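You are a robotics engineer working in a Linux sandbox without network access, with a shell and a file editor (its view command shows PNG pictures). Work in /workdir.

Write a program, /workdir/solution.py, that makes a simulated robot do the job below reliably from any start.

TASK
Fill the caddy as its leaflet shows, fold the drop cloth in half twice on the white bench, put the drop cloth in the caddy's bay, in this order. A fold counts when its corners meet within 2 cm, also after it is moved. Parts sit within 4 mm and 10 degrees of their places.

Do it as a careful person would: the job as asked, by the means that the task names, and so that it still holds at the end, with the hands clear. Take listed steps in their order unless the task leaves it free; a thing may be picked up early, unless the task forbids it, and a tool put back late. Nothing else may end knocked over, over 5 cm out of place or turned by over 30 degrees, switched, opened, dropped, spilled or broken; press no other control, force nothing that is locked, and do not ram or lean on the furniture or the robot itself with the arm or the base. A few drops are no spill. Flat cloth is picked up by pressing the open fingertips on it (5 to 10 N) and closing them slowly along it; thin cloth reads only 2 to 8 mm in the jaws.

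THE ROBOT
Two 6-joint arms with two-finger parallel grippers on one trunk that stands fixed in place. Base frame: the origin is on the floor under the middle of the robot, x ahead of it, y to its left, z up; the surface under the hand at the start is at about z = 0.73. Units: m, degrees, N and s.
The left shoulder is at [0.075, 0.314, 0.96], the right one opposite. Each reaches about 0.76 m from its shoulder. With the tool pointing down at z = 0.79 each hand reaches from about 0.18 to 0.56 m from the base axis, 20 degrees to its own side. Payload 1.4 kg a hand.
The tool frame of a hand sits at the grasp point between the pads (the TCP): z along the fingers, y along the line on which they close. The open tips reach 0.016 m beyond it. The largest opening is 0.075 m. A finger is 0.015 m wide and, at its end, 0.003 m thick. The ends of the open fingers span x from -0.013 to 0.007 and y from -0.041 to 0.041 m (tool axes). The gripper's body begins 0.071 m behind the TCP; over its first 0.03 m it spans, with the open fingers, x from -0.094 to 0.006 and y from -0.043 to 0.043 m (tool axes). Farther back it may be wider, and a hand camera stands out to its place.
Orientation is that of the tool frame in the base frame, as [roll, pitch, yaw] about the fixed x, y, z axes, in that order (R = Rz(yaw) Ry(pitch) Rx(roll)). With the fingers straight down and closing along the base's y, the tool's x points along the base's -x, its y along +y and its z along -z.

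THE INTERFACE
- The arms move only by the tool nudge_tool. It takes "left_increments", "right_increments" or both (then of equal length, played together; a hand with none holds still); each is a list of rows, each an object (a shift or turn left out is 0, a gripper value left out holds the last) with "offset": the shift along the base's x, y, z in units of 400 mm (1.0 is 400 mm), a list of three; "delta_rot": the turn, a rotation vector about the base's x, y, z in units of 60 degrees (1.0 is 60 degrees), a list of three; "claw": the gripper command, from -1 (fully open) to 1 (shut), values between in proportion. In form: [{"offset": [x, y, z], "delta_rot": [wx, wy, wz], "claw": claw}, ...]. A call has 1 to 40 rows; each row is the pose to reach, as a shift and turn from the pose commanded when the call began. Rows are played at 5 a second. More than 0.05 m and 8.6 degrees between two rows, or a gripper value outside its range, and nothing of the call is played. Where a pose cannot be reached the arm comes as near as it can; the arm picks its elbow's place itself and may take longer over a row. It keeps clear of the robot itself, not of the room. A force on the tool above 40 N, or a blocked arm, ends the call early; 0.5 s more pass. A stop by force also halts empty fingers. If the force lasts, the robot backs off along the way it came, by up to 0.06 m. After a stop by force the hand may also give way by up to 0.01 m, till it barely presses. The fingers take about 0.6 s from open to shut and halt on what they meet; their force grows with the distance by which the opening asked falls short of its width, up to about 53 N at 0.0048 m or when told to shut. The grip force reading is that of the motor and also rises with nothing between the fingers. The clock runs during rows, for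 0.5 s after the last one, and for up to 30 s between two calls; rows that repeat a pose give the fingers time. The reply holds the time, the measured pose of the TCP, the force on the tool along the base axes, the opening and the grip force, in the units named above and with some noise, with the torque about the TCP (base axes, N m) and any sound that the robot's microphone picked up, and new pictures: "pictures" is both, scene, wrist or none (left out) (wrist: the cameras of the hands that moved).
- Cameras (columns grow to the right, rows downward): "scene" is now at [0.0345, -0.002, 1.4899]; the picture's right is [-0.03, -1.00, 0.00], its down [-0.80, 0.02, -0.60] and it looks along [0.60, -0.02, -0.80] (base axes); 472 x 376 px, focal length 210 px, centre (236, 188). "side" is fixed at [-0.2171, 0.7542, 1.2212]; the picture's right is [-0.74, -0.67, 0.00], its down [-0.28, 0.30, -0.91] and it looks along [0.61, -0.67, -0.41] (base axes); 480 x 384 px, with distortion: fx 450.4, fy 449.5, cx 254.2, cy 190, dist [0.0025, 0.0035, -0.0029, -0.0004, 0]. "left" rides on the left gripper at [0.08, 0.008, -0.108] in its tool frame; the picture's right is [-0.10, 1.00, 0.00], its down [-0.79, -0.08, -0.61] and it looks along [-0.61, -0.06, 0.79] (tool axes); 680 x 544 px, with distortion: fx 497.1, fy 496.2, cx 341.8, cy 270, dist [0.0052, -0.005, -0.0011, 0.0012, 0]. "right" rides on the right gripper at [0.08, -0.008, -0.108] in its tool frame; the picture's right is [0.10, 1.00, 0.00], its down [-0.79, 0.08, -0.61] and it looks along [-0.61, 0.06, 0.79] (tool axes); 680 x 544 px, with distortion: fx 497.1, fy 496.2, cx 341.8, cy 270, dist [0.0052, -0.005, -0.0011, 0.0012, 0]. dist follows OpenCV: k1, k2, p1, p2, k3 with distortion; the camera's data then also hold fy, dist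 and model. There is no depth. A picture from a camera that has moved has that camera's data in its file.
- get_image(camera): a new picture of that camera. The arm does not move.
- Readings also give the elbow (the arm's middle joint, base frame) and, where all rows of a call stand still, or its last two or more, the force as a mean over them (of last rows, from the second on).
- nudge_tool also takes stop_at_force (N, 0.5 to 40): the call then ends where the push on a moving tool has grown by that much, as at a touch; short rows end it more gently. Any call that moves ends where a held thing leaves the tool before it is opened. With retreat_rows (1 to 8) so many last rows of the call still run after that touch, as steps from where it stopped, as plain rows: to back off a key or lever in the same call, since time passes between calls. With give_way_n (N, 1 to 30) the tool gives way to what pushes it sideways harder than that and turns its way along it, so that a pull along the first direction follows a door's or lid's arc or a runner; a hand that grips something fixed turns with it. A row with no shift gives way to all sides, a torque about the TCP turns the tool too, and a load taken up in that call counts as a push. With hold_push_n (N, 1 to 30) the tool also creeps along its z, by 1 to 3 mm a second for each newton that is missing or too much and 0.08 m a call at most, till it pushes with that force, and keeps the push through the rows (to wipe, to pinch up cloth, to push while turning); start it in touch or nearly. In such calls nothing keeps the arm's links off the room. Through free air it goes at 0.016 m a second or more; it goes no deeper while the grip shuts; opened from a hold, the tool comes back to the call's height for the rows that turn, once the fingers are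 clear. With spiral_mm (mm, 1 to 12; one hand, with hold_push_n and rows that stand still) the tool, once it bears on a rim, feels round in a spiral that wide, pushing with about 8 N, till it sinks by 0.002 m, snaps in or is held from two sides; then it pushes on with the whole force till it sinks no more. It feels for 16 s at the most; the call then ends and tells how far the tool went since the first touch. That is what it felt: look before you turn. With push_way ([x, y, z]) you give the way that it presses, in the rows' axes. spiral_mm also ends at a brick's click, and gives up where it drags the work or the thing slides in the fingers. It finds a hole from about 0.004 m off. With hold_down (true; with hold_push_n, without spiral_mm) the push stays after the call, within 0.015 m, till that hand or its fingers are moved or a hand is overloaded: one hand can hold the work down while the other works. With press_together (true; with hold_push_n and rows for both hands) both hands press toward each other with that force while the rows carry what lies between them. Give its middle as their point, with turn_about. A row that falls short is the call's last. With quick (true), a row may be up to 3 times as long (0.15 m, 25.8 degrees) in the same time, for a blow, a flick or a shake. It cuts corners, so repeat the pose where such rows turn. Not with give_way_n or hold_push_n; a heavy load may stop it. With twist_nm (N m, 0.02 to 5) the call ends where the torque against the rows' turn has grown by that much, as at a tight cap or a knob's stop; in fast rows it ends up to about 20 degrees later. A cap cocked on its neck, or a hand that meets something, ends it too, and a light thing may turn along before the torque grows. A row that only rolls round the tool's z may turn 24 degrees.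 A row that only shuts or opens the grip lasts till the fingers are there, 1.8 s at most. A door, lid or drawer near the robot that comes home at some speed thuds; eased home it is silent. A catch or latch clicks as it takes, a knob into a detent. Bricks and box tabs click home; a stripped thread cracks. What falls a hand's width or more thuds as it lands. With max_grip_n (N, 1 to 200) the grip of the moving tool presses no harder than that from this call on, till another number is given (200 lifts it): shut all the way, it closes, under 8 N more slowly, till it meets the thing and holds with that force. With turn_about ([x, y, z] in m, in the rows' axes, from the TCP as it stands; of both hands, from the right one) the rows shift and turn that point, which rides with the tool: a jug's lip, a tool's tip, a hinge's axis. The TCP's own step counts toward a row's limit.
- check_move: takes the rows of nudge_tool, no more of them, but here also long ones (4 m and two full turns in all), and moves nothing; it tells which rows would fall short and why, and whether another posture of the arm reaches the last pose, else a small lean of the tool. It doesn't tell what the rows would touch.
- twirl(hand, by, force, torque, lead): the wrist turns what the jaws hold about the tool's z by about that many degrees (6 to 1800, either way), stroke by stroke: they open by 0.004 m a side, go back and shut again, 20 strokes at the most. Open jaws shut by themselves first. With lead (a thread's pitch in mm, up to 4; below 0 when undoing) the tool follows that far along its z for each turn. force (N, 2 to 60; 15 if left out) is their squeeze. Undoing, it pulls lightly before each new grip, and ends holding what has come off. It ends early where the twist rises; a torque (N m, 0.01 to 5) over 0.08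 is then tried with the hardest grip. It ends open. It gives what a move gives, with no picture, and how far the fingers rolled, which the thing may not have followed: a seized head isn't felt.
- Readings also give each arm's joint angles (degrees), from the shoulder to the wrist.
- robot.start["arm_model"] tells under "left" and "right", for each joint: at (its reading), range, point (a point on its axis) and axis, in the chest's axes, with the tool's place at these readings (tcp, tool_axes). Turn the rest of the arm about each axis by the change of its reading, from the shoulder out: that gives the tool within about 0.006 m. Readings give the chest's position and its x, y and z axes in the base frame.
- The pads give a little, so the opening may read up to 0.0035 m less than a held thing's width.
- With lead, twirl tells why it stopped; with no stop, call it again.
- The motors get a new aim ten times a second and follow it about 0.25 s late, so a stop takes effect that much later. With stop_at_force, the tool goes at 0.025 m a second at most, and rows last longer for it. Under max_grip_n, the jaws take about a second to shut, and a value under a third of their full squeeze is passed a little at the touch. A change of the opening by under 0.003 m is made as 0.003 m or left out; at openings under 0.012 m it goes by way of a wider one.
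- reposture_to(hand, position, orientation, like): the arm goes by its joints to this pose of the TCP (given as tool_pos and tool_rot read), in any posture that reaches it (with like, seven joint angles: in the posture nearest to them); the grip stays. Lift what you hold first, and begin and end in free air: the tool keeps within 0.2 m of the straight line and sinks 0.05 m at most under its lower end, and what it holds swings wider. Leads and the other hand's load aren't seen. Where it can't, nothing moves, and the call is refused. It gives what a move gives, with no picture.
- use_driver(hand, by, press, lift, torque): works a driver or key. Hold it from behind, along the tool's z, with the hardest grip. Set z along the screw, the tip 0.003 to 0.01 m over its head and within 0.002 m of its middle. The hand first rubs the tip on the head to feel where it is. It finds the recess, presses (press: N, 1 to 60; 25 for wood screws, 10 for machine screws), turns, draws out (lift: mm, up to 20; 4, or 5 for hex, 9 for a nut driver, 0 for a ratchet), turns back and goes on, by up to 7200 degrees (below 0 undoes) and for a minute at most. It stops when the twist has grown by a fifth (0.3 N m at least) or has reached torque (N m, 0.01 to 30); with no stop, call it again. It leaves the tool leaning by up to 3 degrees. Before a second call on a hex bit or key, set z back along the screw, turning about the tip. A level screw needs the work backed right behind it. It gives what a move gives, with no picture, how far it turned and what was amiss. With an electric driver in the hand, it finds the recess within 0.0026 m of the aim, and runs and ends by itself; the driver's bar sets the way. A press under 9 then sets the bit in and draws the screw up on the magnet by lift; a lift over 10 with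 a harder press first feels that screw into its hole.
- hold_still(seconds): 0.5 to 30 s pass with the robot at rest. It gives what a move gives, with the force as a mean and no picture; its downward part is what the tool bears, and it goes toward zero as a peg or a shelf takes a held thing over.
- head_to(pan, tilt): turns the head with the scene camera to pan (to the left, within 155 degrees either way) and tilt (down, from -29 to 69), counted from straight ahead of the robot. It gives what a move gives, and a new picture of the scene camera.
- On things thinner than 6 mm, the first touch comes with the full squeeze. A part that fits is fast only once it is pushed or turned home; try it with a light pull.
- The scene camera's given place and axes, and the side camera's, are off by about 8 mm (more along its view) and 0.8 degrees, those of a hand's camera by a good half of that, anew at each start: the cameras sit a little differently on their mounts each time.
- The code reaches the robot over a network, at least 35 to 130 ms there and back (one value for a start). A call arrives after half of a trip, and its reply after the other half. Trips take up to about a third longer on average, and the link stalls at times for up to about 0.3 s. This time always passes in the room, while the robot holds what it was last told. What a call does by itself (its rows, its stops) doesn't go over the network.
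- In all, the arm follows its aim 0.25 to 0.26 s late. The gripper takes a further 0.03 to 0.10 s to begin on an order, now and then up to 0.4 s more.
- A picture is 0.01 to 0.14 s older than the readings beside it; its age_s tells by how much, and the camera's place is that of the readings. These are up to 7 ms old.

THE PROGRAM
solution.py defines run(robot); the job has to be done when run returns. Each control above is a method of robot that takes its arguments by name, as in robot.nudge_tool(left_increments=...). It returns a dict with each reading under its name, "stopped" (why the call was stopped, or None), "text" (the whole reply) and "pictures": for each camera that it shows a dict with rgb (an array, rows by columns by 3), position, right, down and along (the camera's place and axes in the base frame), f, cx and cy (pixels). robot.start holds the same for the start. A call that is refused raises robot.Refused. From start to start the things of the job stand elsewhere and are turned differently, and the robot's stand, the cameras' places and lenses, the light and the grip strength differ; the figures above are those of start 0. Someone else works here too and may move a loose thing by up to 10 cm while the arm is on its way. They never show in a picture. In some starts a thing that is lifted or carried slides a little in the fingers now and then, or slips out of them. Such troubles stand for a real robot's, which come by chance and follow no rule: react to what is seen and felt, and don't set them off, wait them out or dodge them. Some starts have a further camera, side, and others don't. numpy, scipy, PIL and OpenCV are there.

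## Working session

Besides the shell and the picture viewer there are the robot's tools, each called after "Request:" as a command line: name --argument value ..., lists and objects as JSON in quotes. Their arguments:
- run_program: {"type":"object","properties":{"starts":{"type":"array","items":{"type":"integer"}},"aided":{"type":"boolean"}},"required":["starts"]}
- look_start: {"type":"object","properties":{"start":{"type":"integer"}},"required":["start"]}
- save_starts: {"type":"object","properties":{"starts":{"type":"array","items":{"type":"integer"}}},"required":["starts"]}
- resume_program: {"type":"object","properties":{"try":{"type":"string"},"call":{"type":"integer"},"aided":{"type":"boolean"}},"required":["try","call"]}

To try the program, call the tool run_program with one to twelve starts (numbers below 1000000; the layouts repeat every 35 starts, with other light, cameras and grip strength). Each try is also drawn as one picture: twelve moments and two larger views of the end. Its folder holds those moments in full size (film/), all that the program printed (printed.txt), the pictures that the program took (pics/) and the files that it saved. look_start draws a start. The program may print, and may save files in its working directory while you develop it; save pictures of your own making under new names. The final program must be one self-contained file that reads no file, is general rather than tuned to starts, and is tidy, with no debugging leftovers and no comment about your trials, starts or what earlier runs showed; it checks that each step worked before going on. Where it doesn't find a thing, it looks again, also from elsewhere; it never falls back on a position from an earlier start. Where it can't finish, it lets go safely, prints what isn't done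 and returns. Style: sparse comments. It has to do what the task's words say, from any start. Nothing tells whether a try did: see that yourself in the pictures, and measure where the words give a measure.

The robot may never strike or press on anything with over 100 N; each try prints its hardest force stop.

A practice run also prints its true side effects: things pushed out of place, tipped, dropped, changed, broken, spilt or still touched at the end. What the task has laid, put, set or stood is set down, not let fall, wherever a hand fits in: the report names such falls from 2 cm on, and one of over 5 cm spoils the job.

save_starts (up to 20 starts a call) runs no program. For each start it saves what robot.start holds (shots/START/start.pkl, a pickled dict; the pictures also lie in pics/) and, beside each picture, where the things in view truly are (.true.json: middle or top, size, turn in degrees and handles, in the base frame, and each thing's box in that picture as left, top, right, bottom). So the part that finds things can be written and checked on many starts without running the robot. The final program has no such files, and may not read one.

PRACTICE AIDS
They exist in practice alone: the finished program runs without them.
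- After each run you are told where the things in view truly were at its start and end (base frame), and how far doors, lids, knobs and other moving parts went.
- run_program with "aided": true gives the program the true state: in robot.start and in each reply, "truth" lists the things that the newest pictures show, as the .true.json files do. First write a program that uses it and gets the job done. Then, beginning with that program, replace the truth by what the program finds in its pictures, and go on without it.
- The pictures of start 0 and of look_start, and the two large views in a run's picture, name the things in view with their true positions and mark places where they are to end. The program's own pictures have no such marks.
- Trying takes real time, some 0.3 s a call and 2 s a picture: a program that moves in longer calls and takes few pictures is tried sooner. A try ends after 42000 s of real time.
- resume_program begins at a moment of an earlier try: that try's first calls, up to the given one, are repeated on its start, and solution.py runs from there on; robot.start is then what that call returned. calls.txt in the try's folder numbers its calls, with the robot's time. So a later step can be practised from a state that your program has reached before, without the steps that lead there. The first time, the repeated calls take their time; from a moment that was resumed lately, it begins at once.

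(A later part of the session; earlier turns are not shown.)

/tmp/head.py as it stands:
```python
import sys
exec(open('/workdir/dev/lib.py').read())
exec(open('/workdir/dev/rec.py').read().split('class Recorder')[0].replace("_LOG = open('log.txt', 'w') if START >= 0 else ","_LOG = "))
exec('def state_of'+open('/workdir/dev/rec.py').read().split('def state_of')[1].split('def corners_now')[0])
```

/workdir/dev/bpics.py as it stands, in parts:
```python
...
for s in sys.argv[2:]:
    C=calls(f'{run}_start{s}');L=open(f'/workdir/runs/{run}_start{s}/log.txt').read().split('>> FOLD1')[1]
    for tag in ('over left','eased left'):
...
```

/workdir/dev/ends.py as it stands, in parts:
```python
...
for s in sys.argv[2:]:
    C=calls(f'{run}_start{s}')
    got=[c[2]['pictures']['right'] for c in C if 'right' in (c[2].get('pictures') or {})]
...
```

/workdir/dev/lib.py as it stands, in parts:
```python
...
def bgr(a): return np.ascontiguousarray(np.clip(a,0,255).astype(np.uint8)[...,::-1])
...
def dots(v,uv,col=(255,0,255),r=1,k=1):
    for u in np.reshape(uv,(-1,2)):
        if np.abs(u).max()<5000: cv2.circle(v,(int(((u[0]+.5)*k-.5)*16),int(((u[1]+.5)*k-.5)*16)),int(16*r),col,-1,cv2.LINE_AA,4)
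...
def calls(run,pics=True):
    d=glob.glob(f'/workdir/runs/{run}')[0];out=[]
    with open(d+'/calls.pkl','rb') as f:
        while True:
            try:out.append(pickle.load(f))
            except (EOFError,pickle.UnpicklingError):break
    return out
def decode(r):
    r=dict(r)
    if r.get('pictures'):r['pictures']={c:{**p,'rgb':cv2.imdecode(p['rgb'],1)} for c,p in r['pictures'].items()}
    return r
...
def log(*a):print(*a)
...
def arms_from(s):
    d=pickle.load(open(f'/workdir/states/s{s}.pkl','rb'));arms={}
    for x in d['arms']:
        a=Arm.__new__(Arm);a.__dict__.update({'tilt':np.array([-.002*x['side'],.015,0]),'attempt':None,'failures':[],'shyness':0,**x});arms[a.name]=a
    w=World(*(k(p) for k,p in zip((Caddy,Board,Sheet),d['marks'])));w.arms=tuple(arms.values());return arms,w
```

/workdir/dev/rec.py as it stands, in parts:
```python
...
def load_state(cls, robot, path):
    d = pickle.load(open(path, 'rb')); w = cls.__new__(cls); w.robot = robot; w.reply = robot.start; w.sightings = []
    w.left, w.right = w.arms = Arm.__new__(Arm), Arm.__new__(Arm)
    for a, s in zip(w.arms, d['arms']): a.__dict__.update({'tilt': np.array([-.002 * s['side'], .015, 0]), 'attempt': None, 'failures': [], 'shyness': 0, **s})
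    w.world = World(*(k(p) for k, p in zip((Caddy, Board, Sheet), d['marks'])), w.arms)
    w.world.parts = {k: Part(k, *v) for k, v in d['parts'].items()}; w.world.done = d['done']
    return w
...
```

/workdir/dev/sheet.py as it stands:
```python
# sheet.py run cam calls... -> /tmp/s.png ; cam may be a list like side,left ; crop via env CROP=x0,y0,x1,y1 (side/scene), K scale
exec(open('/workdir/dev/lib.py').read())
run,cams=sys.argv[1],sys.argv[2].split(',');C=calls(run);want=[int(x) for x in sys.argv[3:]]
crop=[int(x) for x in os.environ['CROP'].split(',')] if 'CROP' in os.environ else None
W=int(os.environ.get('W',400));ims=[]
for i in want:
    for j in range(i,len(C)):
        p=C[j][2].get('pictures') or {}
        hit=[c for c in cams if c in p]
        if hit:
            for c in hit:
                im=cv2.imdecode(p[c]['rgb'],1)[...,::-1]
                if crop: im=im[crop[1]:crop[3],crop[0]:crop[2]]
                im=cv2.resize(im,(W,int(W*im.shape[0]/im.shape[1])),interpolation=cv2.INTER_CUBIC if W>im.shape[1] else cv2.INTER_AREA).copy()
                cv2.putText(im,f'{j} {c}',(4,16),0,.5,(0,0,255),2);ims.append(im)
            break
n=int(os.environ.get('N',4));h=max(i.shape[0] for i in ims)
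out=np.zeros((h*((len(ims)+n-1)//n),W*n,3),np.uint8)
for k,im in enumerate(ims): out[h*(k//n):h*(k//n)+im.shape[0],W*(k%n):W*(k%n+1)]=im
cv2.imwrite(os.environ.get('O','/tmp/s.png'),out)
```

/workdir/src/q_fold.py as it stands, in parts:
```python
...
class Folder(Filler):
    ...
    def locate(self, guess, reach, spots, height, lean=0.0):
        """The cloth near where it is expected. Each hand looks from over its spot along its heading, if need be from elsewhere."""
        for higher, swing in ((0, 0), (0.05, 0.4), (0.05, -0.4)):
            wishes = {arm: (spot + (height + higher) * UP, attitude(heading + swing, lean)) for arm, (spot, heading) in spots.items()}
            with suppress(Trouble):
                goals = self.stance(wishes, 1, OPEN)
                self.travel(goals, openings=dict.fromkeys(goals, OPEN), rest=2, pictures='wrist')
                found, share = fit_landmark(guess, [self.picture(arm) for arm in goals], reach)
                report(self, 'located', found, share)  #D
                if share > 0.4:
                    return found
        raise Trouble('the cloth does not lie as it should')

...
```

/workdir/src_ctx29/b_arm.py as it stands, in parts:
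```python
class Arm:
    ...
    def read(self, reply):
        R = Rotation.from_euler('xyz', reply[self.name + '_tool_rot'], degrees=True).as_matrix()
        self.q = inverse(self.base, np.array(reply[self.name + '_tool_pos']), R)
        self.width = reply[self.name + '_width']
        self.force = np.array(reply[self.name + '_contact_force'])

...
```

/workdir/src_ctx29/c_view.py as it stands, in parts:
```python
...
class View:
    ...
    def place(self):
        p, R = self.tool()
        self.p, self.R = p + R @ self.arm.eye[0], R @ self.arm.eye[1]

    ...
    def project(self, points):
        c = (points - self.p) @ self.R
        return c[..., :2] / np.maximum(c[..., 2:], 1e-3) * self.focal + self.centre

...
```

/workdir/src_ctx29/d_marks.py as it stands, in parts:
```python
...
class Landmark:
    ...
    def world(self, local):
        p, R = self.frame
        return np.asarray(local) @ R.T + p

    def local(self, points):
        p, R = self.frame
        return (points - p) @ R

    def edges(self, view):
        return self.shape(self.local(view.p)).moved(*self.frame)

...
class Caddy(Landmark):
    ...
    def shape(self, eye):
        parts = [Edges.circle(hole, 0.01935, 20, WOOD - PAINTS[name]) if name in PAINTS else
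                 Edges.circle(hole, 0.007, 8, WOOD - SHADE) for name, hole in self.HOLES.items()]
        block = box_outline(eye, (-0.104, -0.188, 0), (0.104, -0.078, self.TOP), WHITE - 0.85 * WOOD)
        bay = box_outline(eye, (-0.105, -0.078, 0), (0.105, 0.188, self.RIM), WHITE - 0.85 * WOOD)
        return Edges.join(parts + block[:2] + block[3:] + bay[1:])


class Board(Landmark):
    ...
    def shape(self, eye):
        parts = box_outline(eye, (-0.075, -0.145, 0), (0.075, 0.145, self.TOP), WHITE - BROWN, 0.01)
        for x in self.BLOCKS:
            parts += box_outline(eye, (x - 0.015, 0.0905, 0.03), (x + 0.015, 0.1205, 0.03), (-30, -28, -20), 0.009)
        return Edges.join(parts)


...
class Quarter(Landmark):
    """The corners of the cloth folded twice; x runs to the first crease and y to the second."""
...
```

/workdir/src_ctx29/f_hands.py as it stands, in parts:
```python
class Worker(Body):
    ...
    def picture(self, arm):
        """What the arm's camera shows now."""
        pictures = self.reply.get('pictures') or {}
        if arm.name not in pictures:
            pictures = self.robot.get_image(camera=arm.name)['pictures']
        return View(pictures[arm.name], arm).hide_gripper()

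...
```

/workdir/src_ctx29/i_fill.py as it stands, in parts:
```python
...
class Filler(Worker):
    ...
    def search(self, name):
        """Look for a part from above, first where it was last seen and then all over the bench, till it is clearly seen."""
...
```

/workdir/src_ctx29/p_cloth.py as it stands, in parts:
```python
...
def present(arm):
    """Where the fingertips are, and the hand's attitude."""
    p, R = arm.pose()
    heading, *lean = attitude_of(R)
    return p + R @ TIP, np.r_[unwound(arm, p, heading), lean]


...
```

View /tmp/v.png

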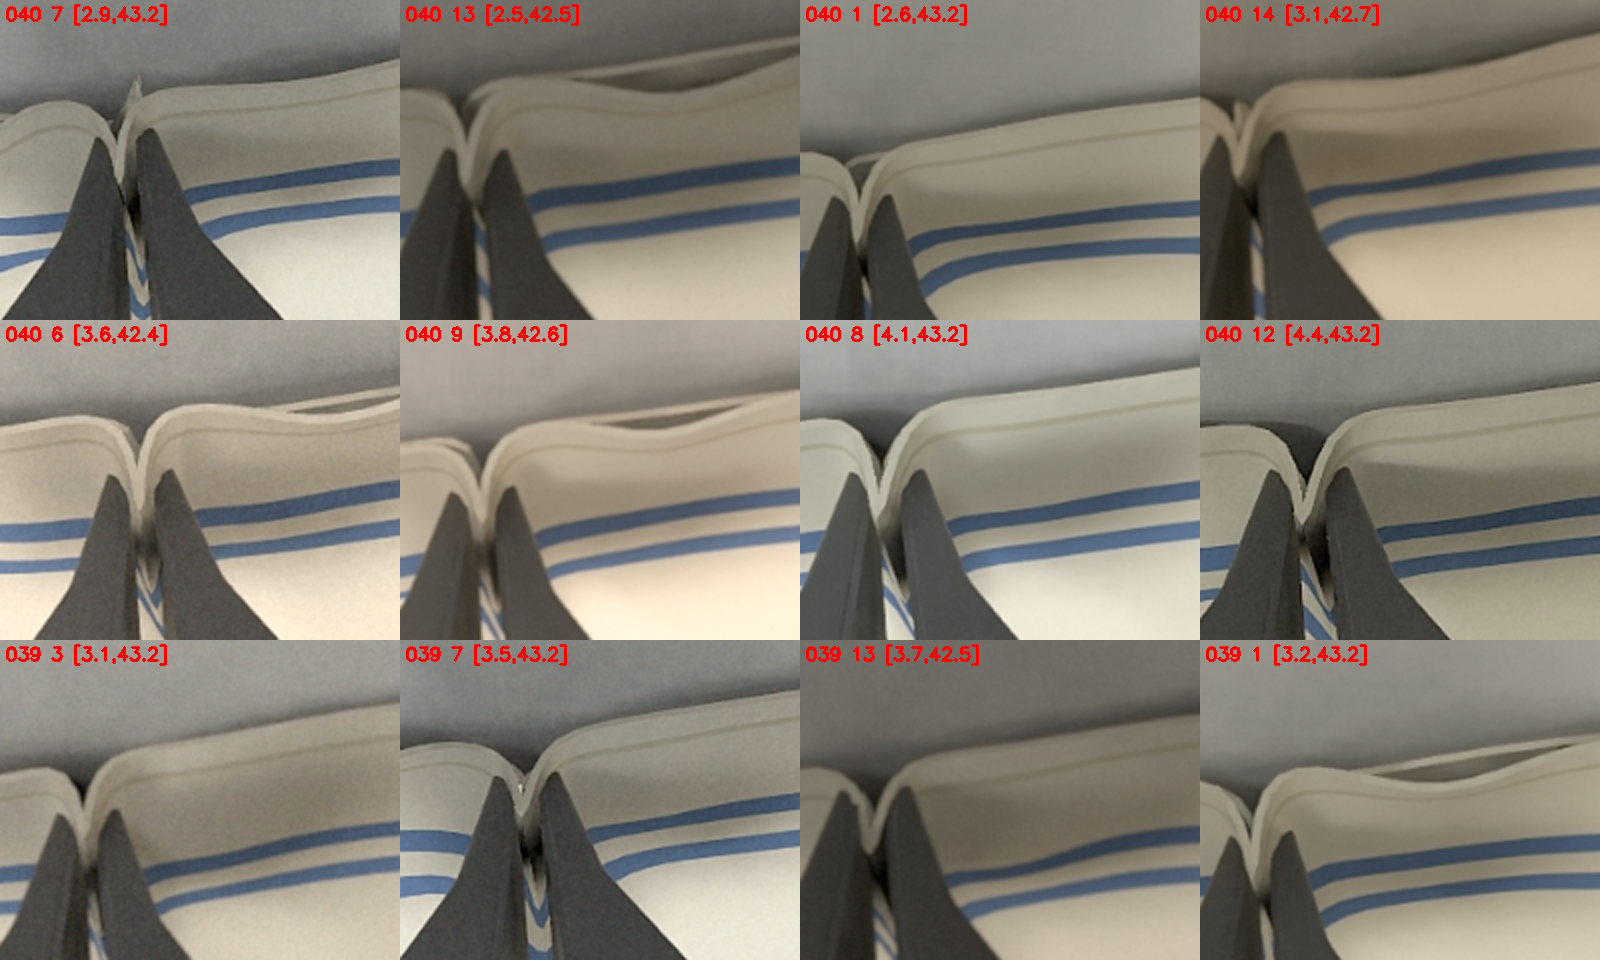

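```bash
cd /workdir; cat > /tmp/v.py <<'E'
exec(open("/tmp/head.py").read())
import re
ims=[]
for s in (1,2,13,16):
    L=open(f'runs/040_start{s}/log.txt').read()
    n=int(re.search(r'>> (\d+) t\d+ again',L)[1]); c=calls(f'040_start{s}')
    pl=[i for i,(nn,k,r) in enumerate(c) if 'left' in (r.get('pictures') or {}) and i<=n][-2:]; pr=[i for i,(nn,k,r) in enumerate(c) if 'right' in (r.get('pictures') or {}) and i<=n][-1]
    for j,cam in ((pl[0],'left'),(pl[1],'left'),(pr,'right')):
        im=bgr(decode(c[j][2])['pictures'][cam]['rgb'])[:400]; im=cv2.resize(im,None,fx=.75,fy=.75); cv2.putText(im,f'{s} {j} {cam}',(5,20),0,.6,(0,0,255),2); ims.append(im)
cv2.imwrite('/tmp/v.png',np.vstack([np.hstack(ims[i:i+3]) for i in (0,3,6,9)]))
E
OMP_NUM_THREADS=1 python /tmp/v.py; for s in 12 9; do sed -n '/ again /,$p' runs/040_start$s/log.txt | grep -v "GAPS" | cut -c1-190; done
```

```text
   >> 105 t180 again  w [3.4,24.4] 17 [[1,7,-2],[-8,-1,2],[-1,-3,2],[9,-3,-1]] z 1
   >> 108 t185 located Quarter [ 0.3658 -0.0438 -0.0248] share 1.00 [[-3.3,-0.1],[-12.0,-8.4],[-5.0,-10.2],[5.0,-9.9]] 17
   >> 116 t206 corners 0 w [3.2,4.2] 18 [[47,11,-27],[46,-2,-39],[51,3,-35],[51,3,-24]]
   follow Caddy [ -50.  -47. -489.] 0.32 0.29
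   caddy [0. 0. 0.] 0.00
   >> 124 t225 carried 3 w [24.0,4.2] 24 [[-3,5,-6],[0,-1,13],[3,-5,3],[-1,0,-11]] z 317
   >> 127 t237 carried 11 w [24.0,4.2] 76 [[-15,32,-15],[12,-26,26],[9,-33,15],[-7,26,-24]] z 14
   >> 130 t245 BAY 56 [[37,-100,9],[90,-94,9],[92,-92,7],[37,-88,7]]
   >> 132 t249 located Quarter [ 0.4268 -0.4247  6.2665] share 0.94 [[-4.5,52.1],[-2.3,-1.9],[-0.3,-3.8],[7.5,51.4]] 56
real 804 sim 252
   >> 107 t186 again  w [2.9,23.7] 18 [[0,11,-2],[-2,-4,3],[0,-7,2],[2,1,-2]] z 1
   >> 110 t192 located Quarter [ 0.3413 -0.0189 -0.2345] share 0.90 [[0.9,16.6],[2.4,1.5],[5.2,-1.9],[5.2,7.3]] 19
   >> 118 t217 corners 0 w [2.9,4.8] 27 [[33,16,-12],[32,-10,-20],[42,-5,-18],[35,1,-14]]
   follow Caddy [ 137.   17. -244.] 0.35 0.26
   caddy [ 137.   17. -244.] 0.00
   >> 126 t237 carried 3 w [23.7,4.8] 21 [[-3,13,-2],[3,-6,4],[-1,-8,-3],[0,2,1]] z 294
   >> 129 t250 carried 11 w [23.7,4.8] 28 [[-11,4,-13],[5,2,9],[8,-6,5],[-2,-1,-2]] z 10
   >> 132 t253 BAY 11 [[80,-66,7],[79,-65,15],[86,-64,16],[83,-66,9]]
   >> 134 t258 located Quarter [ 0.6052 -0.3468  6.3285] share 0.28 [[-9.5,-9.1],[-8.5,-8.2],[-8.8,-15.2],[-9.7,-12.1]] 11
   >> 135 t261 located Quarter [ 0.5364 -0.3761  5.8358] share 0.00 [[45.3,43.7],[45.8,45.0],[48.8,38.7],[46.6,41.0]] 11
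   >> 136 t266 located Quarter [ 0.5894 -0.3252  6.4512] share 0.58 [[1.4,-31.8],[2.6,-31.0],[1.4,-37.9],[0.9,-34.8]] 11
real 864 sim 270
```

View /tmp/v.png

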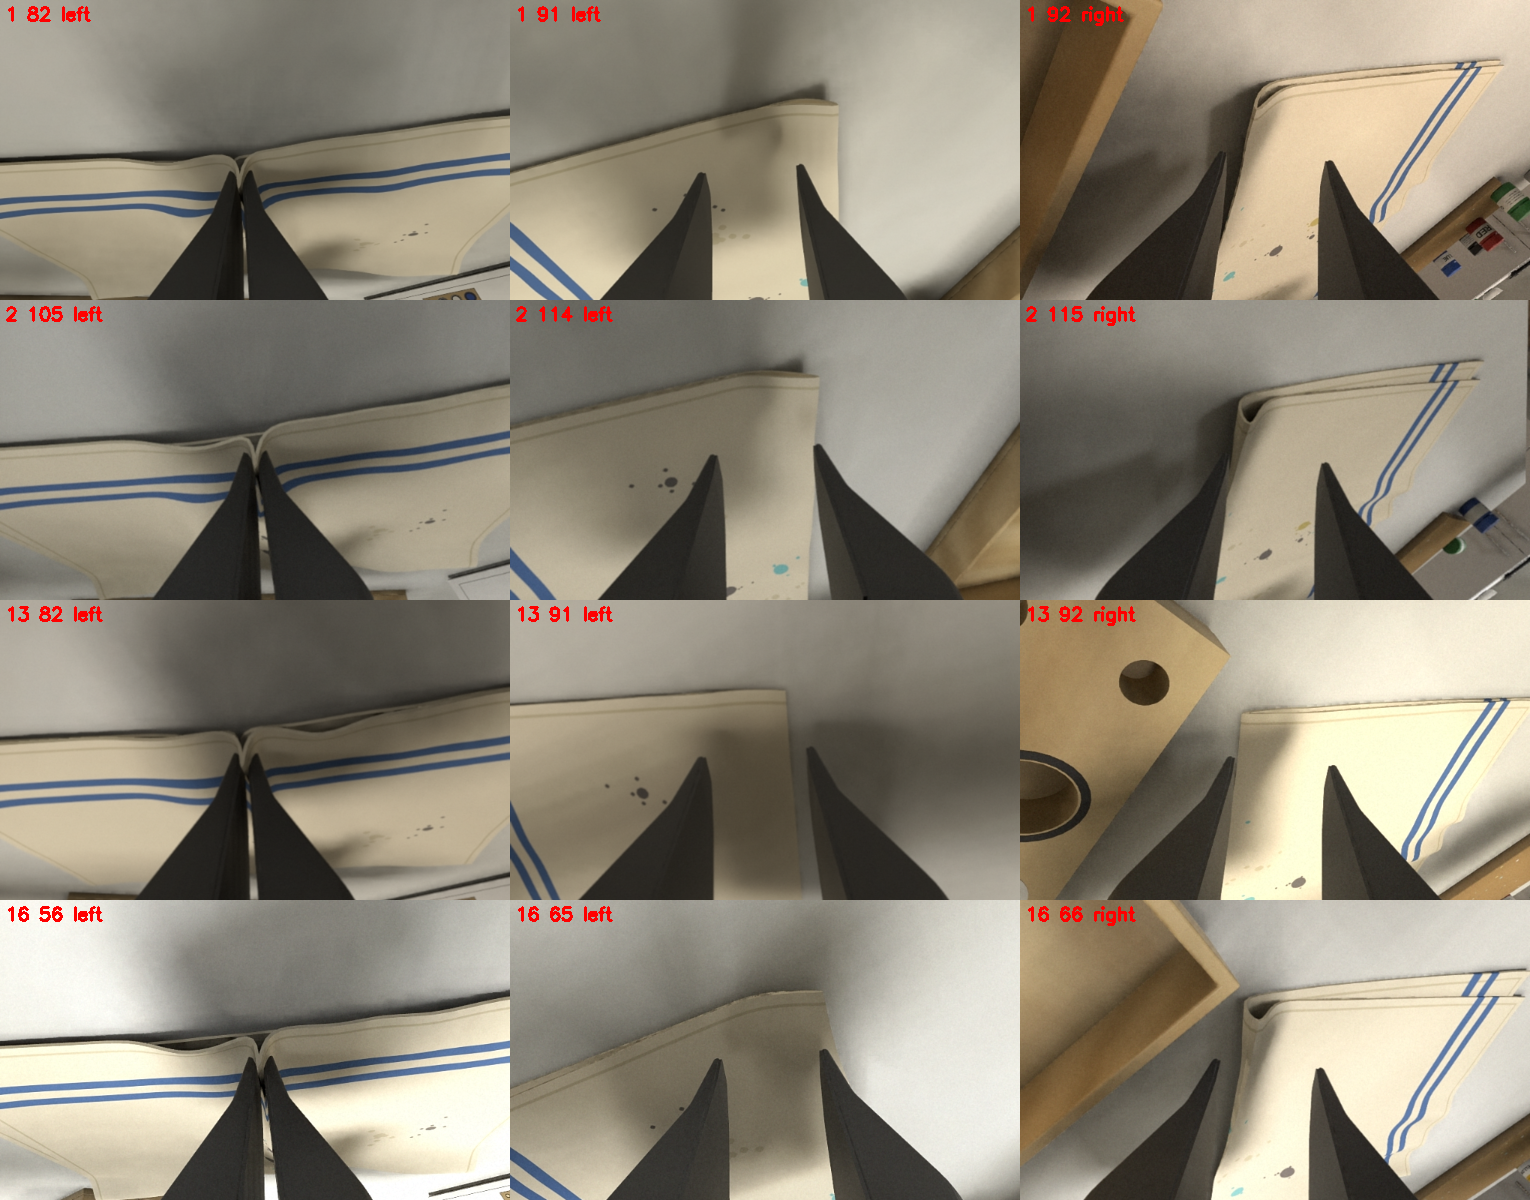

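```bash
cd /workdir; grep -n "def refind_caddy" -A28 src/i_fill.py; grep -n "def follow_landmark" -A16 src/d_marks.py; grep -n "refind_caddy\|follow_landmark" src/*.py; grep -h -A1 "follow Caddy" runs/03[5-9]*/log.txt runs/040*/log.txt | grep -v "^--" | paste - - | awk '{$1=$1};1' | cut -c1-90 | sort | uniq -c | sort -k1,1nr | awk '{printf "%s | ", $0}' | cut -c1-3500
```

```text
267:    def refind_caddy(self, *views):
268-        """Where the caddy stands now: roughly by the head camera, and closely by these pictures of a hand."""
269-        world = self.world
270-        caddy = follow_landmark(world.caddy, self.look_round(-35, 55), radians(np.arange(-42, 43, 6)))
271-        fitted, share = fit_landmark(caddy, views, 0.03) if views else (caddy, 0)
272-        log('   caddy', (1000 * (fitted.place - world.caddy.place)).round(), '%.2f' % share)  #D
273-        world.caddy.place = (fitted if share > 0.45 else caddy).place
274-        world.parts.update({name: world.seat(name) for name in world.done})
275-
276-    def rise(self, arm):
277-        p, R = arm.pose()
278-        with suppress(Trouble):
279-            self.move({arm: arm.line([arm.raised(p, R, p[2] + 0.025)])}, 0.3, free=False)
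280-
281-    def deliver(self, arm, held, target):
282-        """Put the held part on the target, or else on the next best place. Gives where it went."""
283-        world, source = self.world, self.world.parts[held.name]
284-        for attempt in range(8):
285-            move = attempt < 4 and move_to(world, arm, [(held, 1)], world.seat(held.name) if target.sunk else target)
286-            move = move or best_move(world, source, {arm: [(held, 1)]}, range(attempt >= 4, 4))
287-            if move is None:
288-                break
289-            arm.attempt = holding(held, move.target, move.spin)
290-            with arm.wary():
291-                held = self.insert(arm, held, move.spin) if move.target.sunk else self.set_down(arm, held, move.target, move.spin)
292-            if held is None:
293-                return move.target
294-            self.rise(arm)
295-        raise Trouble(f'there is no place for {held}')
176:def follow_landmark(mark, view, yaws):
177-    """The landmark at its new place if the head camera's picture shows that it has been moved."""
178-    found, share = find_landmark(mark, view, yaws)
179-    stayed = sweep(mark, [view], 0.024, 0.003, radians(np.arange(-4, 5)), 1.5)[0][0] / len(mark.edges(view).points)
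180-    log('   follow', type(mark).__name__, (1000 * (found.place - mark.place)).round(), '%.2f %.2f' % (share, stayed))  #D
181-    return found if share > max(0.3, 1.2 * stayed) else mark
182-
183-
184-def adjust(sightings, arms, landmarks, scale):
185-    """Fit the arms' calibrations and the landmarks' places to all matched edges together."""
186-    views = list({id(s[0]): s[0] for s in sightings}.values())
187-    blocks = [(arm, name, spread) for arm in arms for name, spread in
188-              (('offsets', radians([3] * 6)), ('shift', [0.012] * 3), ('tilt', [0.004, 0.004, 0.0001]))]
189-    blocks += [(mark, 'place', [0.015, 0.015, 0.03]) for mark in landmarks]
190-    blocks += [(view, 'play', radians([0.15] * 6)) for view in views]
191-    spread = np.concatenate([block[2] for block in blocks])
192-    ends = np.cumsum([len(block[2]) for block in blocks])
src/d_marks.py:176:def follow_landmark(mark, view, yaws):
src/i_fill.py:239:            self.refind_caddy(view)
src/i_fill.py:267:    def refind_caddy(self, *views):
src/i_fill.py:270:        caddy = follow_landmark(world.caddy, self.look_round(-35, 55), radians(np.arange(-42, 43, 6)))
src/i_fill.py:348:        self.refind_caddy(*(picture.view for picture in self.look_at(world.caddy.frame[0], 0.36, 10, self.right)))
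src/q_fold.py:146:        sheet = follow_landmark(self.world.sheet, self.look_round(0, 56), radians(np.arange(-24, 25, 4)))
src/q_fold.py:275:        self.refind_caddy()
      1 follow Caddy [ -1. 53. -367.] 0.29 0.22 caddy [0. 0. 0.] 0.00 |       1 follow Caddy [ -3. -15. 105.] 0.29 0.29 caddy [0. 0. 0.] 0.00 |       1 follow Caddy [ -3. 0. -17.] 0.61 0.61 caddy [ -0. -1. -13.] 0.76 |       1 follow Caddy [ -50. -47. -489.] 0.32 0.29 caddy [0. 0. 0.] 0.00 |       1 follow Caddy [ -6. -10. 17.] 0.42 0.42 caddy [-6. -4. 5.] 0.71 |       1 follow Caddy [ 0. -4. 17.] 0.65 0.65 caddy [ 1. 7. -10.] 0.76 |       1 follow Caddy [ 10. -10. -17.] 0.50 0.50 caddy [0. 0. 0.] 0.00 |       1 follow Caddy [ 10. -14. 0.] 0.64 0.64 caddy [ 3. -4. 8.] 0.73 |       1 follow Caddy [ 11. -7. -17.] 0.62 0.62 caddy [ 2. -0. -5.] 0.77 |       1 follow Caddy [ 13. -14. 0.] 0.37 0.37 caddy [0. 0. 0.] 0.00 |       1 follow Caddy [ 13. -7. -52.] 0.34 0.34 caddy [0. 0. 0.] 0.00 |       1 follow Caddy [ 137. 17. -244.] 0.35 0.26 caddy [ 137. 17. -244.] 0.00 |       1 follow Caddy [ 14. -1. -17.] 0.33 0.33 caddy [0. 0. 0.] 0.00 |       1 follow Caddy [ 14. -14. -35.] 0.48 0.48 caddy [0. 0. 0.] 0.00 |       1 follow Caddy [ 14. 3. -17.] 0.66 0.66 caddy [ -2. -1. -13.] 0.75 |       1 follow Caddy [ 16. 17. -87.] 0.33 0.33 caddy [0. 0. 0.] 0.00 |       1 follow Caddy [ 17. 16. -70.] 0.58 0.58 caddy [0. 0. 0.] 0.00 |       1 follow Caddy [ 18. 9. -17.] 0.52 0.52 caddy [ 1. -3. -13.] 0.74 |       1 follow Caddy [ 19. 7. -35.] 0.57 0.57 caddy [0. 0. 0.] 0.00 |       1 follow Caddy [ 30. 20. 559.] 0.30 0.24 caddy [0. 0. 0.] 0.00 |       1 follow Caddy [ 4. -10. 0.] 0.53 0.52 caddy [0. 0. 0.] 0.00 |       1 follow Caddy [ 4. -13. -17.] 0.65 0.65 caddy [ 1. -0. -11.] 0.81 |       1 follow Caddy [ 6. 10. -17.]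 0.54 0.53 caddy [0. 0. 0.] 0.00 |       1 follow Caddy [ 7. -17. 35.] 0.54 0.53 caddy [0. 0. 0.] 0.00 |       1 follow Caddy [-3. 10. 0.] 0.84 0.84 caddy [-1. -3. -9.] 0.71 |       1 follow Caddy [-4. -3. 17.] 0.37 0.37 caddy [0. 0. 0.] 0.00 |       1 follow Caddy [-4. 9. 70.] 0.32 0.32 caddy [0. 0. 0.] 0.00 |       1 follow Caddy [-7. -1. 0.] 0.42 0.41 caddy [0. 0. 0.] 0.00 |       1 follow Caddy [-7. -4. 0.] 0.39 0.39 caddy [0. 0. 0.] 0.00 |       1 follow Caddy [-7. 0. 0.] 0.37 0.37 caddy [0. 0. 0.] 0.00 |       1 follow Caddy [-7. 11. 35.] 0.81 0.82 caddy [ -0. 3. -39.] 0.89 |       1 follow Caddy [10. -3. 0.] 0.67 0.66 caddy [ 1. 1. -2.] 0.85 |       1 follow Caddy [10. 4. 0.] 0.68 0.68 caddy [ 0. -4. 10.] 0.78 |       1 follow Caddy [11. -3. 0.] 0.65 0.65 caddy [ 4. -2. 8.] 0.69 |       1 follow Caddy [13. -4. 17.] 0.72 0.72 caddy [2. 3. 6.] 0.84 |       1 follow Caddy [13. 6. 0.] 0.72 0.72 caddy [ 1. 0. -9.] 0.80 |       1 follow Caddy [16. 0. 0.] 0.33 0.33 caddy [0. 0. 0.] 0.00 |       1 follow Caddy [6. 7. 0.] 0.46 0.46 caddy [0. 0. 0.] 0.00 |       1 follow Caddy [7. 6. 0.] 0.70 0.70 caddy [ 0. 1. -25.] 0.90 | 
```

```bash
cd /workdir; cat > /tmp/c1.py <<'E'
import re,glob,numpy as np
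for f in sorted(glob.glob('/workdir/runs/0[34][0-9]_start*/log.txt')):
    L=open(f).read()
    if int(f.split('/')[3][:3])<33: continue
    m=re.findall(r'corners (\S+) w \[(\S+),(\S+)\] (\d+) (\S+)',L); b=re.search(r'BAY (\d+)',L); q=re.search(r'located Quarter \[[^\]]*\] share (\S+) (\S+) (\d+)',L); c=re.search(r'carried 11 w \S+ (\d+)',L)
    if not m or not q or int(q[3])>24: continue
    P=np.array(eval(m[-1][4])); loc=np.array(eval(q[2])).mean(0)
    print(f.split('/')[3][:3],f.split('start')[1].split('/')[0].rjust(2),'bench',q[3],'loc',loc.round(),'tries',[x[2] for x in m],'mean',P.mean(0).round(),'d %.0f'%np.linalg.norm(P.mean(0)),'c11',c and c[1],'BAY',b and b[1])
E
python /tmp/c1.py; W=400 N=4 python dev/sheet.py 040_start12 right 108 116 132; cp /tmp/s.png /tmp/s1.png;  W=400 N=4 python dev/sheet.py 040_start9 scene 119; python -c "
import cv2,numpy as np
a=cv2.imread('/tmp/s1.png');b=cv2.imread('/tmp/s.png');a[:b.shape[0],1200:]=b[:a.shape[0],:400];cv2.imwrite('/tmp/s.png',a)"
```

```text
033 12 bench 15 loc [10.  1.] tries ['4.2'] mean [ 28.   2. -25.] d 38 c11 23 BAY 13
033 13 bench 22 loc [10. -2.] tries ['4.7'] mean [ 43.  -4. -19.] d 47 c11 28 BAY 16
033 15 bench 15 loc [ 2. 10.] tries ['4.6'] mean [ 36.   2. -23.] d 42 c11 21 BAY 8
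033  3 bench 23 loc [ 6. -8.] tries ['2.1', '2.1', '3.9'] mean [ 12. -26. -10.] d 30 c11 135 BAY 141
033  5 bench 23 loc [13. -0.] tries ['5.0'] mean [ 32.   2. -18.] d 36 c11 26 BAY 23
033  8 bench 20 loc [8. 5.] tries ['4.6'] mean [ 37.   1. -28.] d 46 c11 19 BAY 16
035  0 bench 15 loc [-2.  8.] tries ['4.6'] mean [ 28.   2. -26.] d 38 c11 26 BAY 13
035 10 bench 15 loc [5. 3.] tries ['4.6'] mean [ 33.   0. -18.] d 38 c11 24 BAY 11
035  4 bench 15 loc [7. 1.] tries ['3.8', '4.8'] mean [ 42.   0. -21.] d 47 c11 36 BAY 13
036  1 bench 12 loc [3. 4.] tries ['4.5'] mean [ 24.  -1. -13.] d 27 c11 23 BAY 13
036 13 bench 15 loc [7. 1.] tries ['4.0'] mean [ 28.  -2. -14.] d 31 c11 20 BAY 21
036 15 bench 15 loc [10.  1.] tries ['4.6'] mean [ 38.  -2. -13.] d 40 c11 25 BAY 11
036 18 bench 22 loc [7. 5.] tries ['4.8'] mean [ 31.   2. -17.] d 35 c11 18 BAY 21
036  3 bench 15 loc [8. 1.] tries ['4.7'] mean [ 35.  -1. -13.] d 37 c11 28 BAY 12
039 13 bench 16 loc [5. 7.] tries ['5.0'] mean [ 31.  -2. -12.] d 33 c11 18 BAY 11
039 15 bench 14 loc [8. 4.] tries ['4.6'] mean [ 33.   1. -14.] d 36 c11 23 BAY 13
039 19 bench 15 loc [5. 6.] tries ['4.6'] mean [ 31.   0. -20.] d 37 c11 16 BAY 10
039  3 bench 14 loc [6. 4.] tries ['4.7'] mean [ 40.  -6. -15.] d 43 c11 26 BAY 11
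039  5 bench 10 loc [6. 4.] tries ['5.0'] mean [ 33.   2. -14.] d 36 c11 29 BAY 12
039  8 bench 14 loc [9. 5.] tries ['4.6'] mean [ 30.   2. -14.] d 33 c11 24 BAY 11
040 12 bench 17 loc [-4. -7.] tries ['4.2'] mean [ 49.   4. -31.] d 58 c11 76 BAY 56
040 14 bench 18 loc [4. 6.] tries ['3.9'] mean [ 29.  -2. -19.] d 35 c11 22 BAY 10
040  6 bench 14 loc [8. 6.] tries ['4.4'] mean [ 28.   0. -10.] d 30 c11 19 BAY 11
040  8 bench 11 loc [6. 2.] tries ['3.9'] mean [ 17.   4. -13.] d 22 c11 22 BAY 9
040  9 bench 19 loc [3. 6.] tries ['4.8'] mean [ 36.   0. -16.] d 39 c11 28 BAY 11
```

View /tmp/s.png

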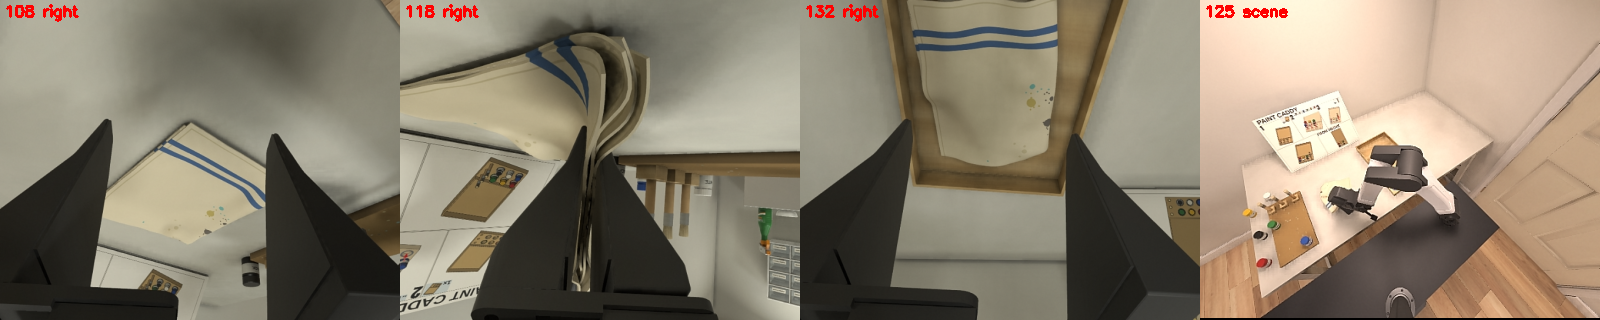

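```bash
cd /workdir; grep -n "^class Sheet" -B2 -A62 src/d_marks.py | cut -d- -f2- ; grep -n "^def fit_landmark" -A22 src/d_marks.py | cut -d- -f2-; grep -n "^def sweep" -A22 src/d_marks.py | cut -d- -f2-; cat > /tmp/v.py <<'E'
exec(open("/tmp/head.py").read())
import re
class R: start={}
ims=[]
for run,s in (('040',12),('040',9),('040',8),('040',6),('040',14),('039',3)):
    L=open(f'runs/{run}_start{s}/log.txt').read()
    m=re.search(r'>> (\d+) t\d+ located Quarter \[([^\]]*)\]',L); n=int(m[1]); c=calls(f'{run}_start{s}'); r=decode(c[n][2])
    w=load_state(Folder,R,f'states/s{s}.pkl'); [a.read(r) for a in w.arms]; w.reply=r
    v=w.picture(w.right); q=Quarter(np.array(m[2].split(),float)); e=q.edges(v)
    im=cv2.resize(bgr(v.image),None,fx=2,fy=2,interpolation=cv2.INTER_CUBIC); dots(im,v.project(e.points),k=2); 
    cu=v.project(q.world([.07,.05,0]))*2; x0,y0=int(cu[0]-260),int(cu[1]-170); im=im[max(0,y0):max(0,y0)+340,max(0,x0):max(0,x0)+520]; cv2.putText(im,f'{run} {s}',(5,20),0,.6,(0,0,255),2); ims.append(im)
cv2.imwrite('/tmp/v.png',np.vstack([np.hstack(ims[i:i+3]) for i in (0,3)]))
E
OMP_NUM_THREADS=1 python /tmp/v.py
```

```text
91:class Sheet(Landmark):
    """The cloth while it lies open."""
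    HALF, STRIPES = np.array([0.1995, 0.1472]), [(0.0276, 0.034), (0.0416, 0.048)]
    SPOTS = [(-109.3, -24.4, 3.1, TEAL), (-93, -3.6, 2.6, GREY), (-89, -24.7, 5.2, OCHRE), (-73.5, 102.3, 3, GREY),
             (-59.4, -2.5, 5.7, GREY), (-21.6, 6.9, 4.8, TEAL), (6.7, -75.2, 4.4, TEAL), (82.5, -29.8, 5.4, OCHRE), (96.7, -83.4, 4.4, OCHRE)]

    def spots(self, count=9, origin=0.0015 * UP):
        """The paint spots printed on the cloth."""
        return Edges.join([Edges.circle(np.array([x, y, 0]) / 1000 + origin, radius / 1000, 12, CREAM - paint)
                           for x, y, radius, paint in self.SPOTS[:count]])

    def lines(self, eye):
        x, y = self.HALF
        far = eye[2] > 0.6
        parts = box_outline(eye, (-x, -y, 0.001), (x, y, 0.001), CLOTH_EDGE, 0.03 if far else 0.015)
        step = (60, 35, -10) if far else CREAM - STRIPE
        for outer, inner in [(0.0276, 0.048)] if far else self.STRIPES:
            for low, high in ((x - inner, x - outer), (outer - x, inner - x)):
                parts += stripe_outline(eye, (low, -y, 0.0015), (high, y, 0.0015), step, 0.01 if far else 0.024)
        return Edges.join(parts)

    def shape(self, eye):
        return self.lines(eye) if eye[2] > 0.6 else Edges.join([self.lines(eye), self.spots()])


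class Half(Sheet):
    """The cloth folded once, from the middle of its open edge; x runs to the crease."""

    def spots(self):
        return super().spots(6, (self.HALF[0], 0, 0.004))

    def lines(self, eye):
        length, y = self.HALF
        parts = box_outline(eye, (0, -y, 0.001), (length - 0.004, y, 0.0035), CLOTH_EDGE, 0.015)
        for low, high in self.STRIPES:
            parts += stripe_outline(eye, (low, -y, 0.0035), (high, y, 0.0035), CREAM - STRIPE, 0.012)
        return Edges.join(parts)


class Quarter(Landmark):
    """The corners of the cloth folded twice; x runs to the first crease and y to the second."""

    def __init__(self, place, floor=0):
        super().__init__(place)
        self.floor = floor

    def shape(self, eye):
        low, top, step = self.floor + 0.003, self.floor + 0.007, (-30, -45, -55) if self.floor else CLOTH_EDGE
        parts = [Edges.line((0, 0, low), (0.12, 0, low), 24, step), Edges.line((0, 0.06, low), (0, 0, low), 14, step)]
        for near, far in Sheet.STRIPES:
            end, outer, _, inner, tip, *_ = stripe_outline(eye, (near, 0, top), (far, 0.045, top), CREAM - STRIPE, 0.005)
            parts += [end, outer, inner] + [tip] * 4
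        return Edges.join(parts)


class Patch(Landmark):
    """The cloth's lines close to a point, and its spots some way round it."""

    def __init__(self, cloth, view, centre):
        super().__init__(cloth.place)
        self.near = Edges.join([edges[norm(edges.points - cloth.local(centre), axis=1) < reach]
                                for edges, reach in ((cloth.lines(cloth.local(view.p)), 0.06), (cloth.spots(), 0.17))])

271:def fit_landmark(guess, views, reach):
    """Fit a landmark to the hand cameras' pictures. Gives it and the share of its visible outline that fits."""
    mark = sweep(guess, views, reach, 0.003, radians(np.arange(-15, 16, 3)), 4)[0][1]
    for within in (8, 6, 4, 4):
        residuals, jacobians = [np.zeros(0)], [np.zeros((0, 3))]
        for view, _, local, pixels, normal in (s for view in views for s in sight(view, [mark], within)):
            residual, gradient = view.misfit(mark.world(local), pixels, normal)
            residuals.append(residual)
            jacobians.append(twist_jacobian(mark.world(local), gradient, mark.frame[0])[:, [3, 4, 2]])
        residuals = np.concatenate(residuals)
        mark = mark.shifted(robust_step(residuals, np.vstack(jacobians), within / 3, np.zeros(3), np.array([0.01, 0.01, 0.05])))
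    visible = sum(view.sample(view.project(mark.edges(view).points)[None])[1].sum() for view in views)
    return mark, len(residuals) / max(visible, 40)


def fingertips_on(cloth, view, height):
    """Where on the cloth the fingertips press, at that height over the bench, as their camera shows it; or None."""
    p, R = view.tool()
    tip = p + R @ TIP
    patch, trials = Patch(cloth, view, tip), []
    for sag in about(R[:, 1], radians(np.arange(-4, 4.1, 0.5))):
        trial = copy(view)
        trial.p, trial.R = at_height(tip, BENCH + height + 0.0055 * abs(R[2, 0])) + sag @ (view.p - tip), sag @ view.R
158:def sweep(mark, views, reach, step, yaws, gap):
    """For each yaw the best score and place on a grid round the landmark, best first."""
    shifts, places = grid(reach, step), []
    for yaw in yaws:
        trial = mark.shifted([0, 0, yaw])
        score = sum(view.support(trial.edges(view), shifts, gap) for view in views)
        places.append((score.max(), trial.shifted(shifts[score.argmax()])))
    return sorted(places, key=lambda found: -found[0])


def find_landmark(guess, view, yaws):
    """Search the head camera's picture. Gives the landmark and the share of its outline that fits."""
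    rough = sweep(guess, [view], 0.21, 0.01, yaws, 2.5)[:6]
    score, mark = max((sweep(mark, [view], 0.015, 0.003, radians(np.arange(-4, 5)), 1.5)[0] for _, mark in rough),
                      key=lambda found: found[0])
    return mark, score / len(mark.edges(view).points)


def follow_landmark(mark, view, yaws):
    """The landmark at its new place if the head camera's picture shows that it has been moved."""
    found, share = find_landmark(mark, view, yaws)
    stayed = sweep(mark, [view], 0.024, 0.003, radians(np.arange(-4, 5)), 1.5)[0][0] / len(mark.edges(view).points)
    log('   follow', type(mark).__name__, (1000 * (found.place - mark.place)).round(), '%.2f %.2f' % (share, stayed))  #D
```

View /tmp/v.png

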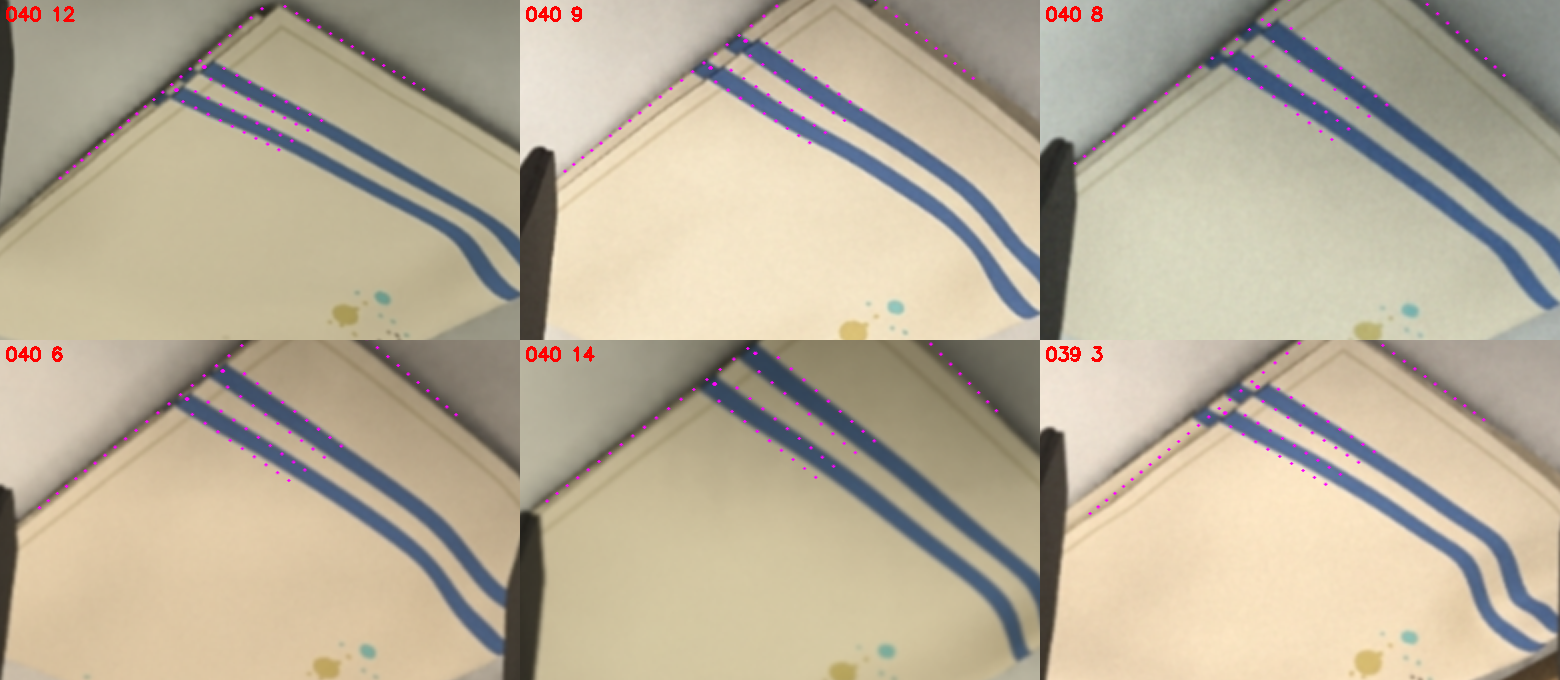

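```bash
cd /workdir; cat > /tmp/v.py <<'E'
exec(open("/tmp/head.py").read())
import re
class R: start={}
for run,s in [('040',x) for x in (12,9,8,6,14)]+[('039',x) for x in (3,5,8,13,15,19)]:
    L=open(f'runs/{run}_start{s}/log.txt').read()
    m=re.search(r'>> (\d+) t\d+ located Quarter \[([^\]]*)\] share \S+ (\S+)',L); n=int(m[1]); c=calls(f'{run}_start{s}'); r=decode(c[n][2])
    w=load_state(Folder,R,f'states/s{s}.pkl'); [a.read(r) for a in w.arms]; w.reply=r
    v=w.picture(w.right); q=Quarter(np.array(m[2].split(),float)); tip,att=present(w.right)
    site=re.findall(r'SITE (\S+ \S+ \S+)',L)[-1]
    print(run,s,'site',site,'q',q.place.round(3),'cam',(1000*q.local(v.p)).round(),'tip',(1000*q.local(tip)).round(),'att',np.degrees(att).round(),'err',np.array(eval(m[3])).mean(0).round(),'age',r['pictures']['right'].get('age_s'),np.degrees(w.right.q).round(), L[:m.start()].strip().split('\n')[-2:][0][:40])
E
OMP_NUM_THREADS=1 python /tmp/v.py; sed -n '/ again /,/corners/p' runs/040_start12/log.txt | cut -c1-120
```

```text
040 12 site 0.340 -0.045 -7 q [ 0.366 -0.044 -0.025] cam [-155. -110.  186.] tip [-70. -47.  94.] att [33. 13.  8.] err [-4. -7.] age 0.121 [41. 15. 30. 34. -1.  3.]    GAPS 0.000  0/0
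040 9 site 0.340 -0.015 -15 q [ 0.341 -0.019 -0.234] cam [-111. -116.  194.] tip [-27. -33. 106.] att [25. 16.  8.] err [3. 6.] age 0.025 [46. 19. 22. 34. -6. 21.]    GAPS 0.000  0/0
040 8 site 0.340 -0.045 -7 q [ 0.338 -0.047 -0.131] cam [ -99. -106.  197.] tip [-17. -25. 102.] att [33. 14. 10.] err [6. 2.] age 0.033 [43. 18. 24. 31. -3.  6.]    GAPS 0.000  0/0
040 6 site 0.355 0.000 -15 q [ 0.352 -0.001 -0.246] cam [-107. -106.  198.] tip [-20. -27. 104.] att [25. 15.  8.] err [8. 6.] age 0.114 [47. 22. 17. 32. -4. 21.]    GAPS 0.000  0/0
040 14 site 0.340 -0.045 -7 q [ 0.333 -0.049 -0.17 ] cam [ -86. -106.  196.] tip [-10. -24. 107.] att [33. 16. 10.] err [4. 6.] age 0.081 [41. 14. 29. 32. -2.  8.]    GAPS 0.000  0/0
039 3 site 0.340 0.000 -15 q [ 0.348 -0.003 -0.204] cam [-123. -112.  195.] tip [-38. -37. 101.] att [26. 15.  7.] err [6. 4.] age 0.033 [48. 20. 21. 32. -6. 20.]    GAPS 0.000  0/0
039 5 site 0.355 -0.030 -15 q [ 0.356 -0.031 -0.221] cam [-107. -107.  195.] tip [-24. -29. 106.] att [25. 17.  9.] err [6. 4.] age 0.03 [45. 18. 24. 31. -4. 20.]    GAPS 0.000  0/0
039 8 site 0.340 -0.045 -7 q [ 0.342 -0.052 -0.125] cam [-113. -110.  196.] tip [-29. -31. 102.] att [33. 15.  9.] err [9. 5.] age 0.021 [44. 15. 27. 30. -4.  7.]    GAPS 0.000  0/0
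039 13 site 0.340 0.045 -7 q [ 0.346  0.039 -0.105] cam [-113. -105.  200.] tip [-30. -27. 104.] att [32. 14.  9.] err [5. 7.] age 0.081 [51. 26. 11. 36. -6. 19.]    GAPS 0.000  0/0
039 15 site 0.340 0.000 -15 q [ 0.34  -0.002 -0.229] cam [-100. -106.  187.] tip [-27. -39.  97.] att [25. 16.  7.] err [8. 4.] age 0.026 [48. 20. 23. 34. -7. 21.]    GAPS 0.000  0/0
039 19 site 0.340 -0.030 -15 q [ 0.341 -0.037 -0.191] cam [-101.  -94.  191.] tip [-25. -21. 107.] att [25. 17.  9.] err [5. 6.] age 0.027 [44. 18. 24. 32. -4. 21.]    GAPS 0.000  0/0
   >> 105 t180 again  w [3.4,24.4] 17 [[1,7,-2],[-8,-1,2],[-1,-3,2],[9,-3,-1]] z 1
   GAPS 0.000  0/0
   GAPS sidle 0.049 back 0.00
   >> 108 t185 located Quarter [ 0.3658 -0.0438 -0.0248] share 1.00 [[-3.3,-0.1],[-12.0,-8.4],[-5.0,-10.2],[5.0,-9.9]] 1
   GAPS 0.000  0/0 | 0/0
   GAPS sidle 0.108 back 0.00
   >> 116 t206 corners 0 w [3.2,4.2] 18 [[47,11,-27],[46,-2,-39],[51,3,-35],[51,3,-24]]
```

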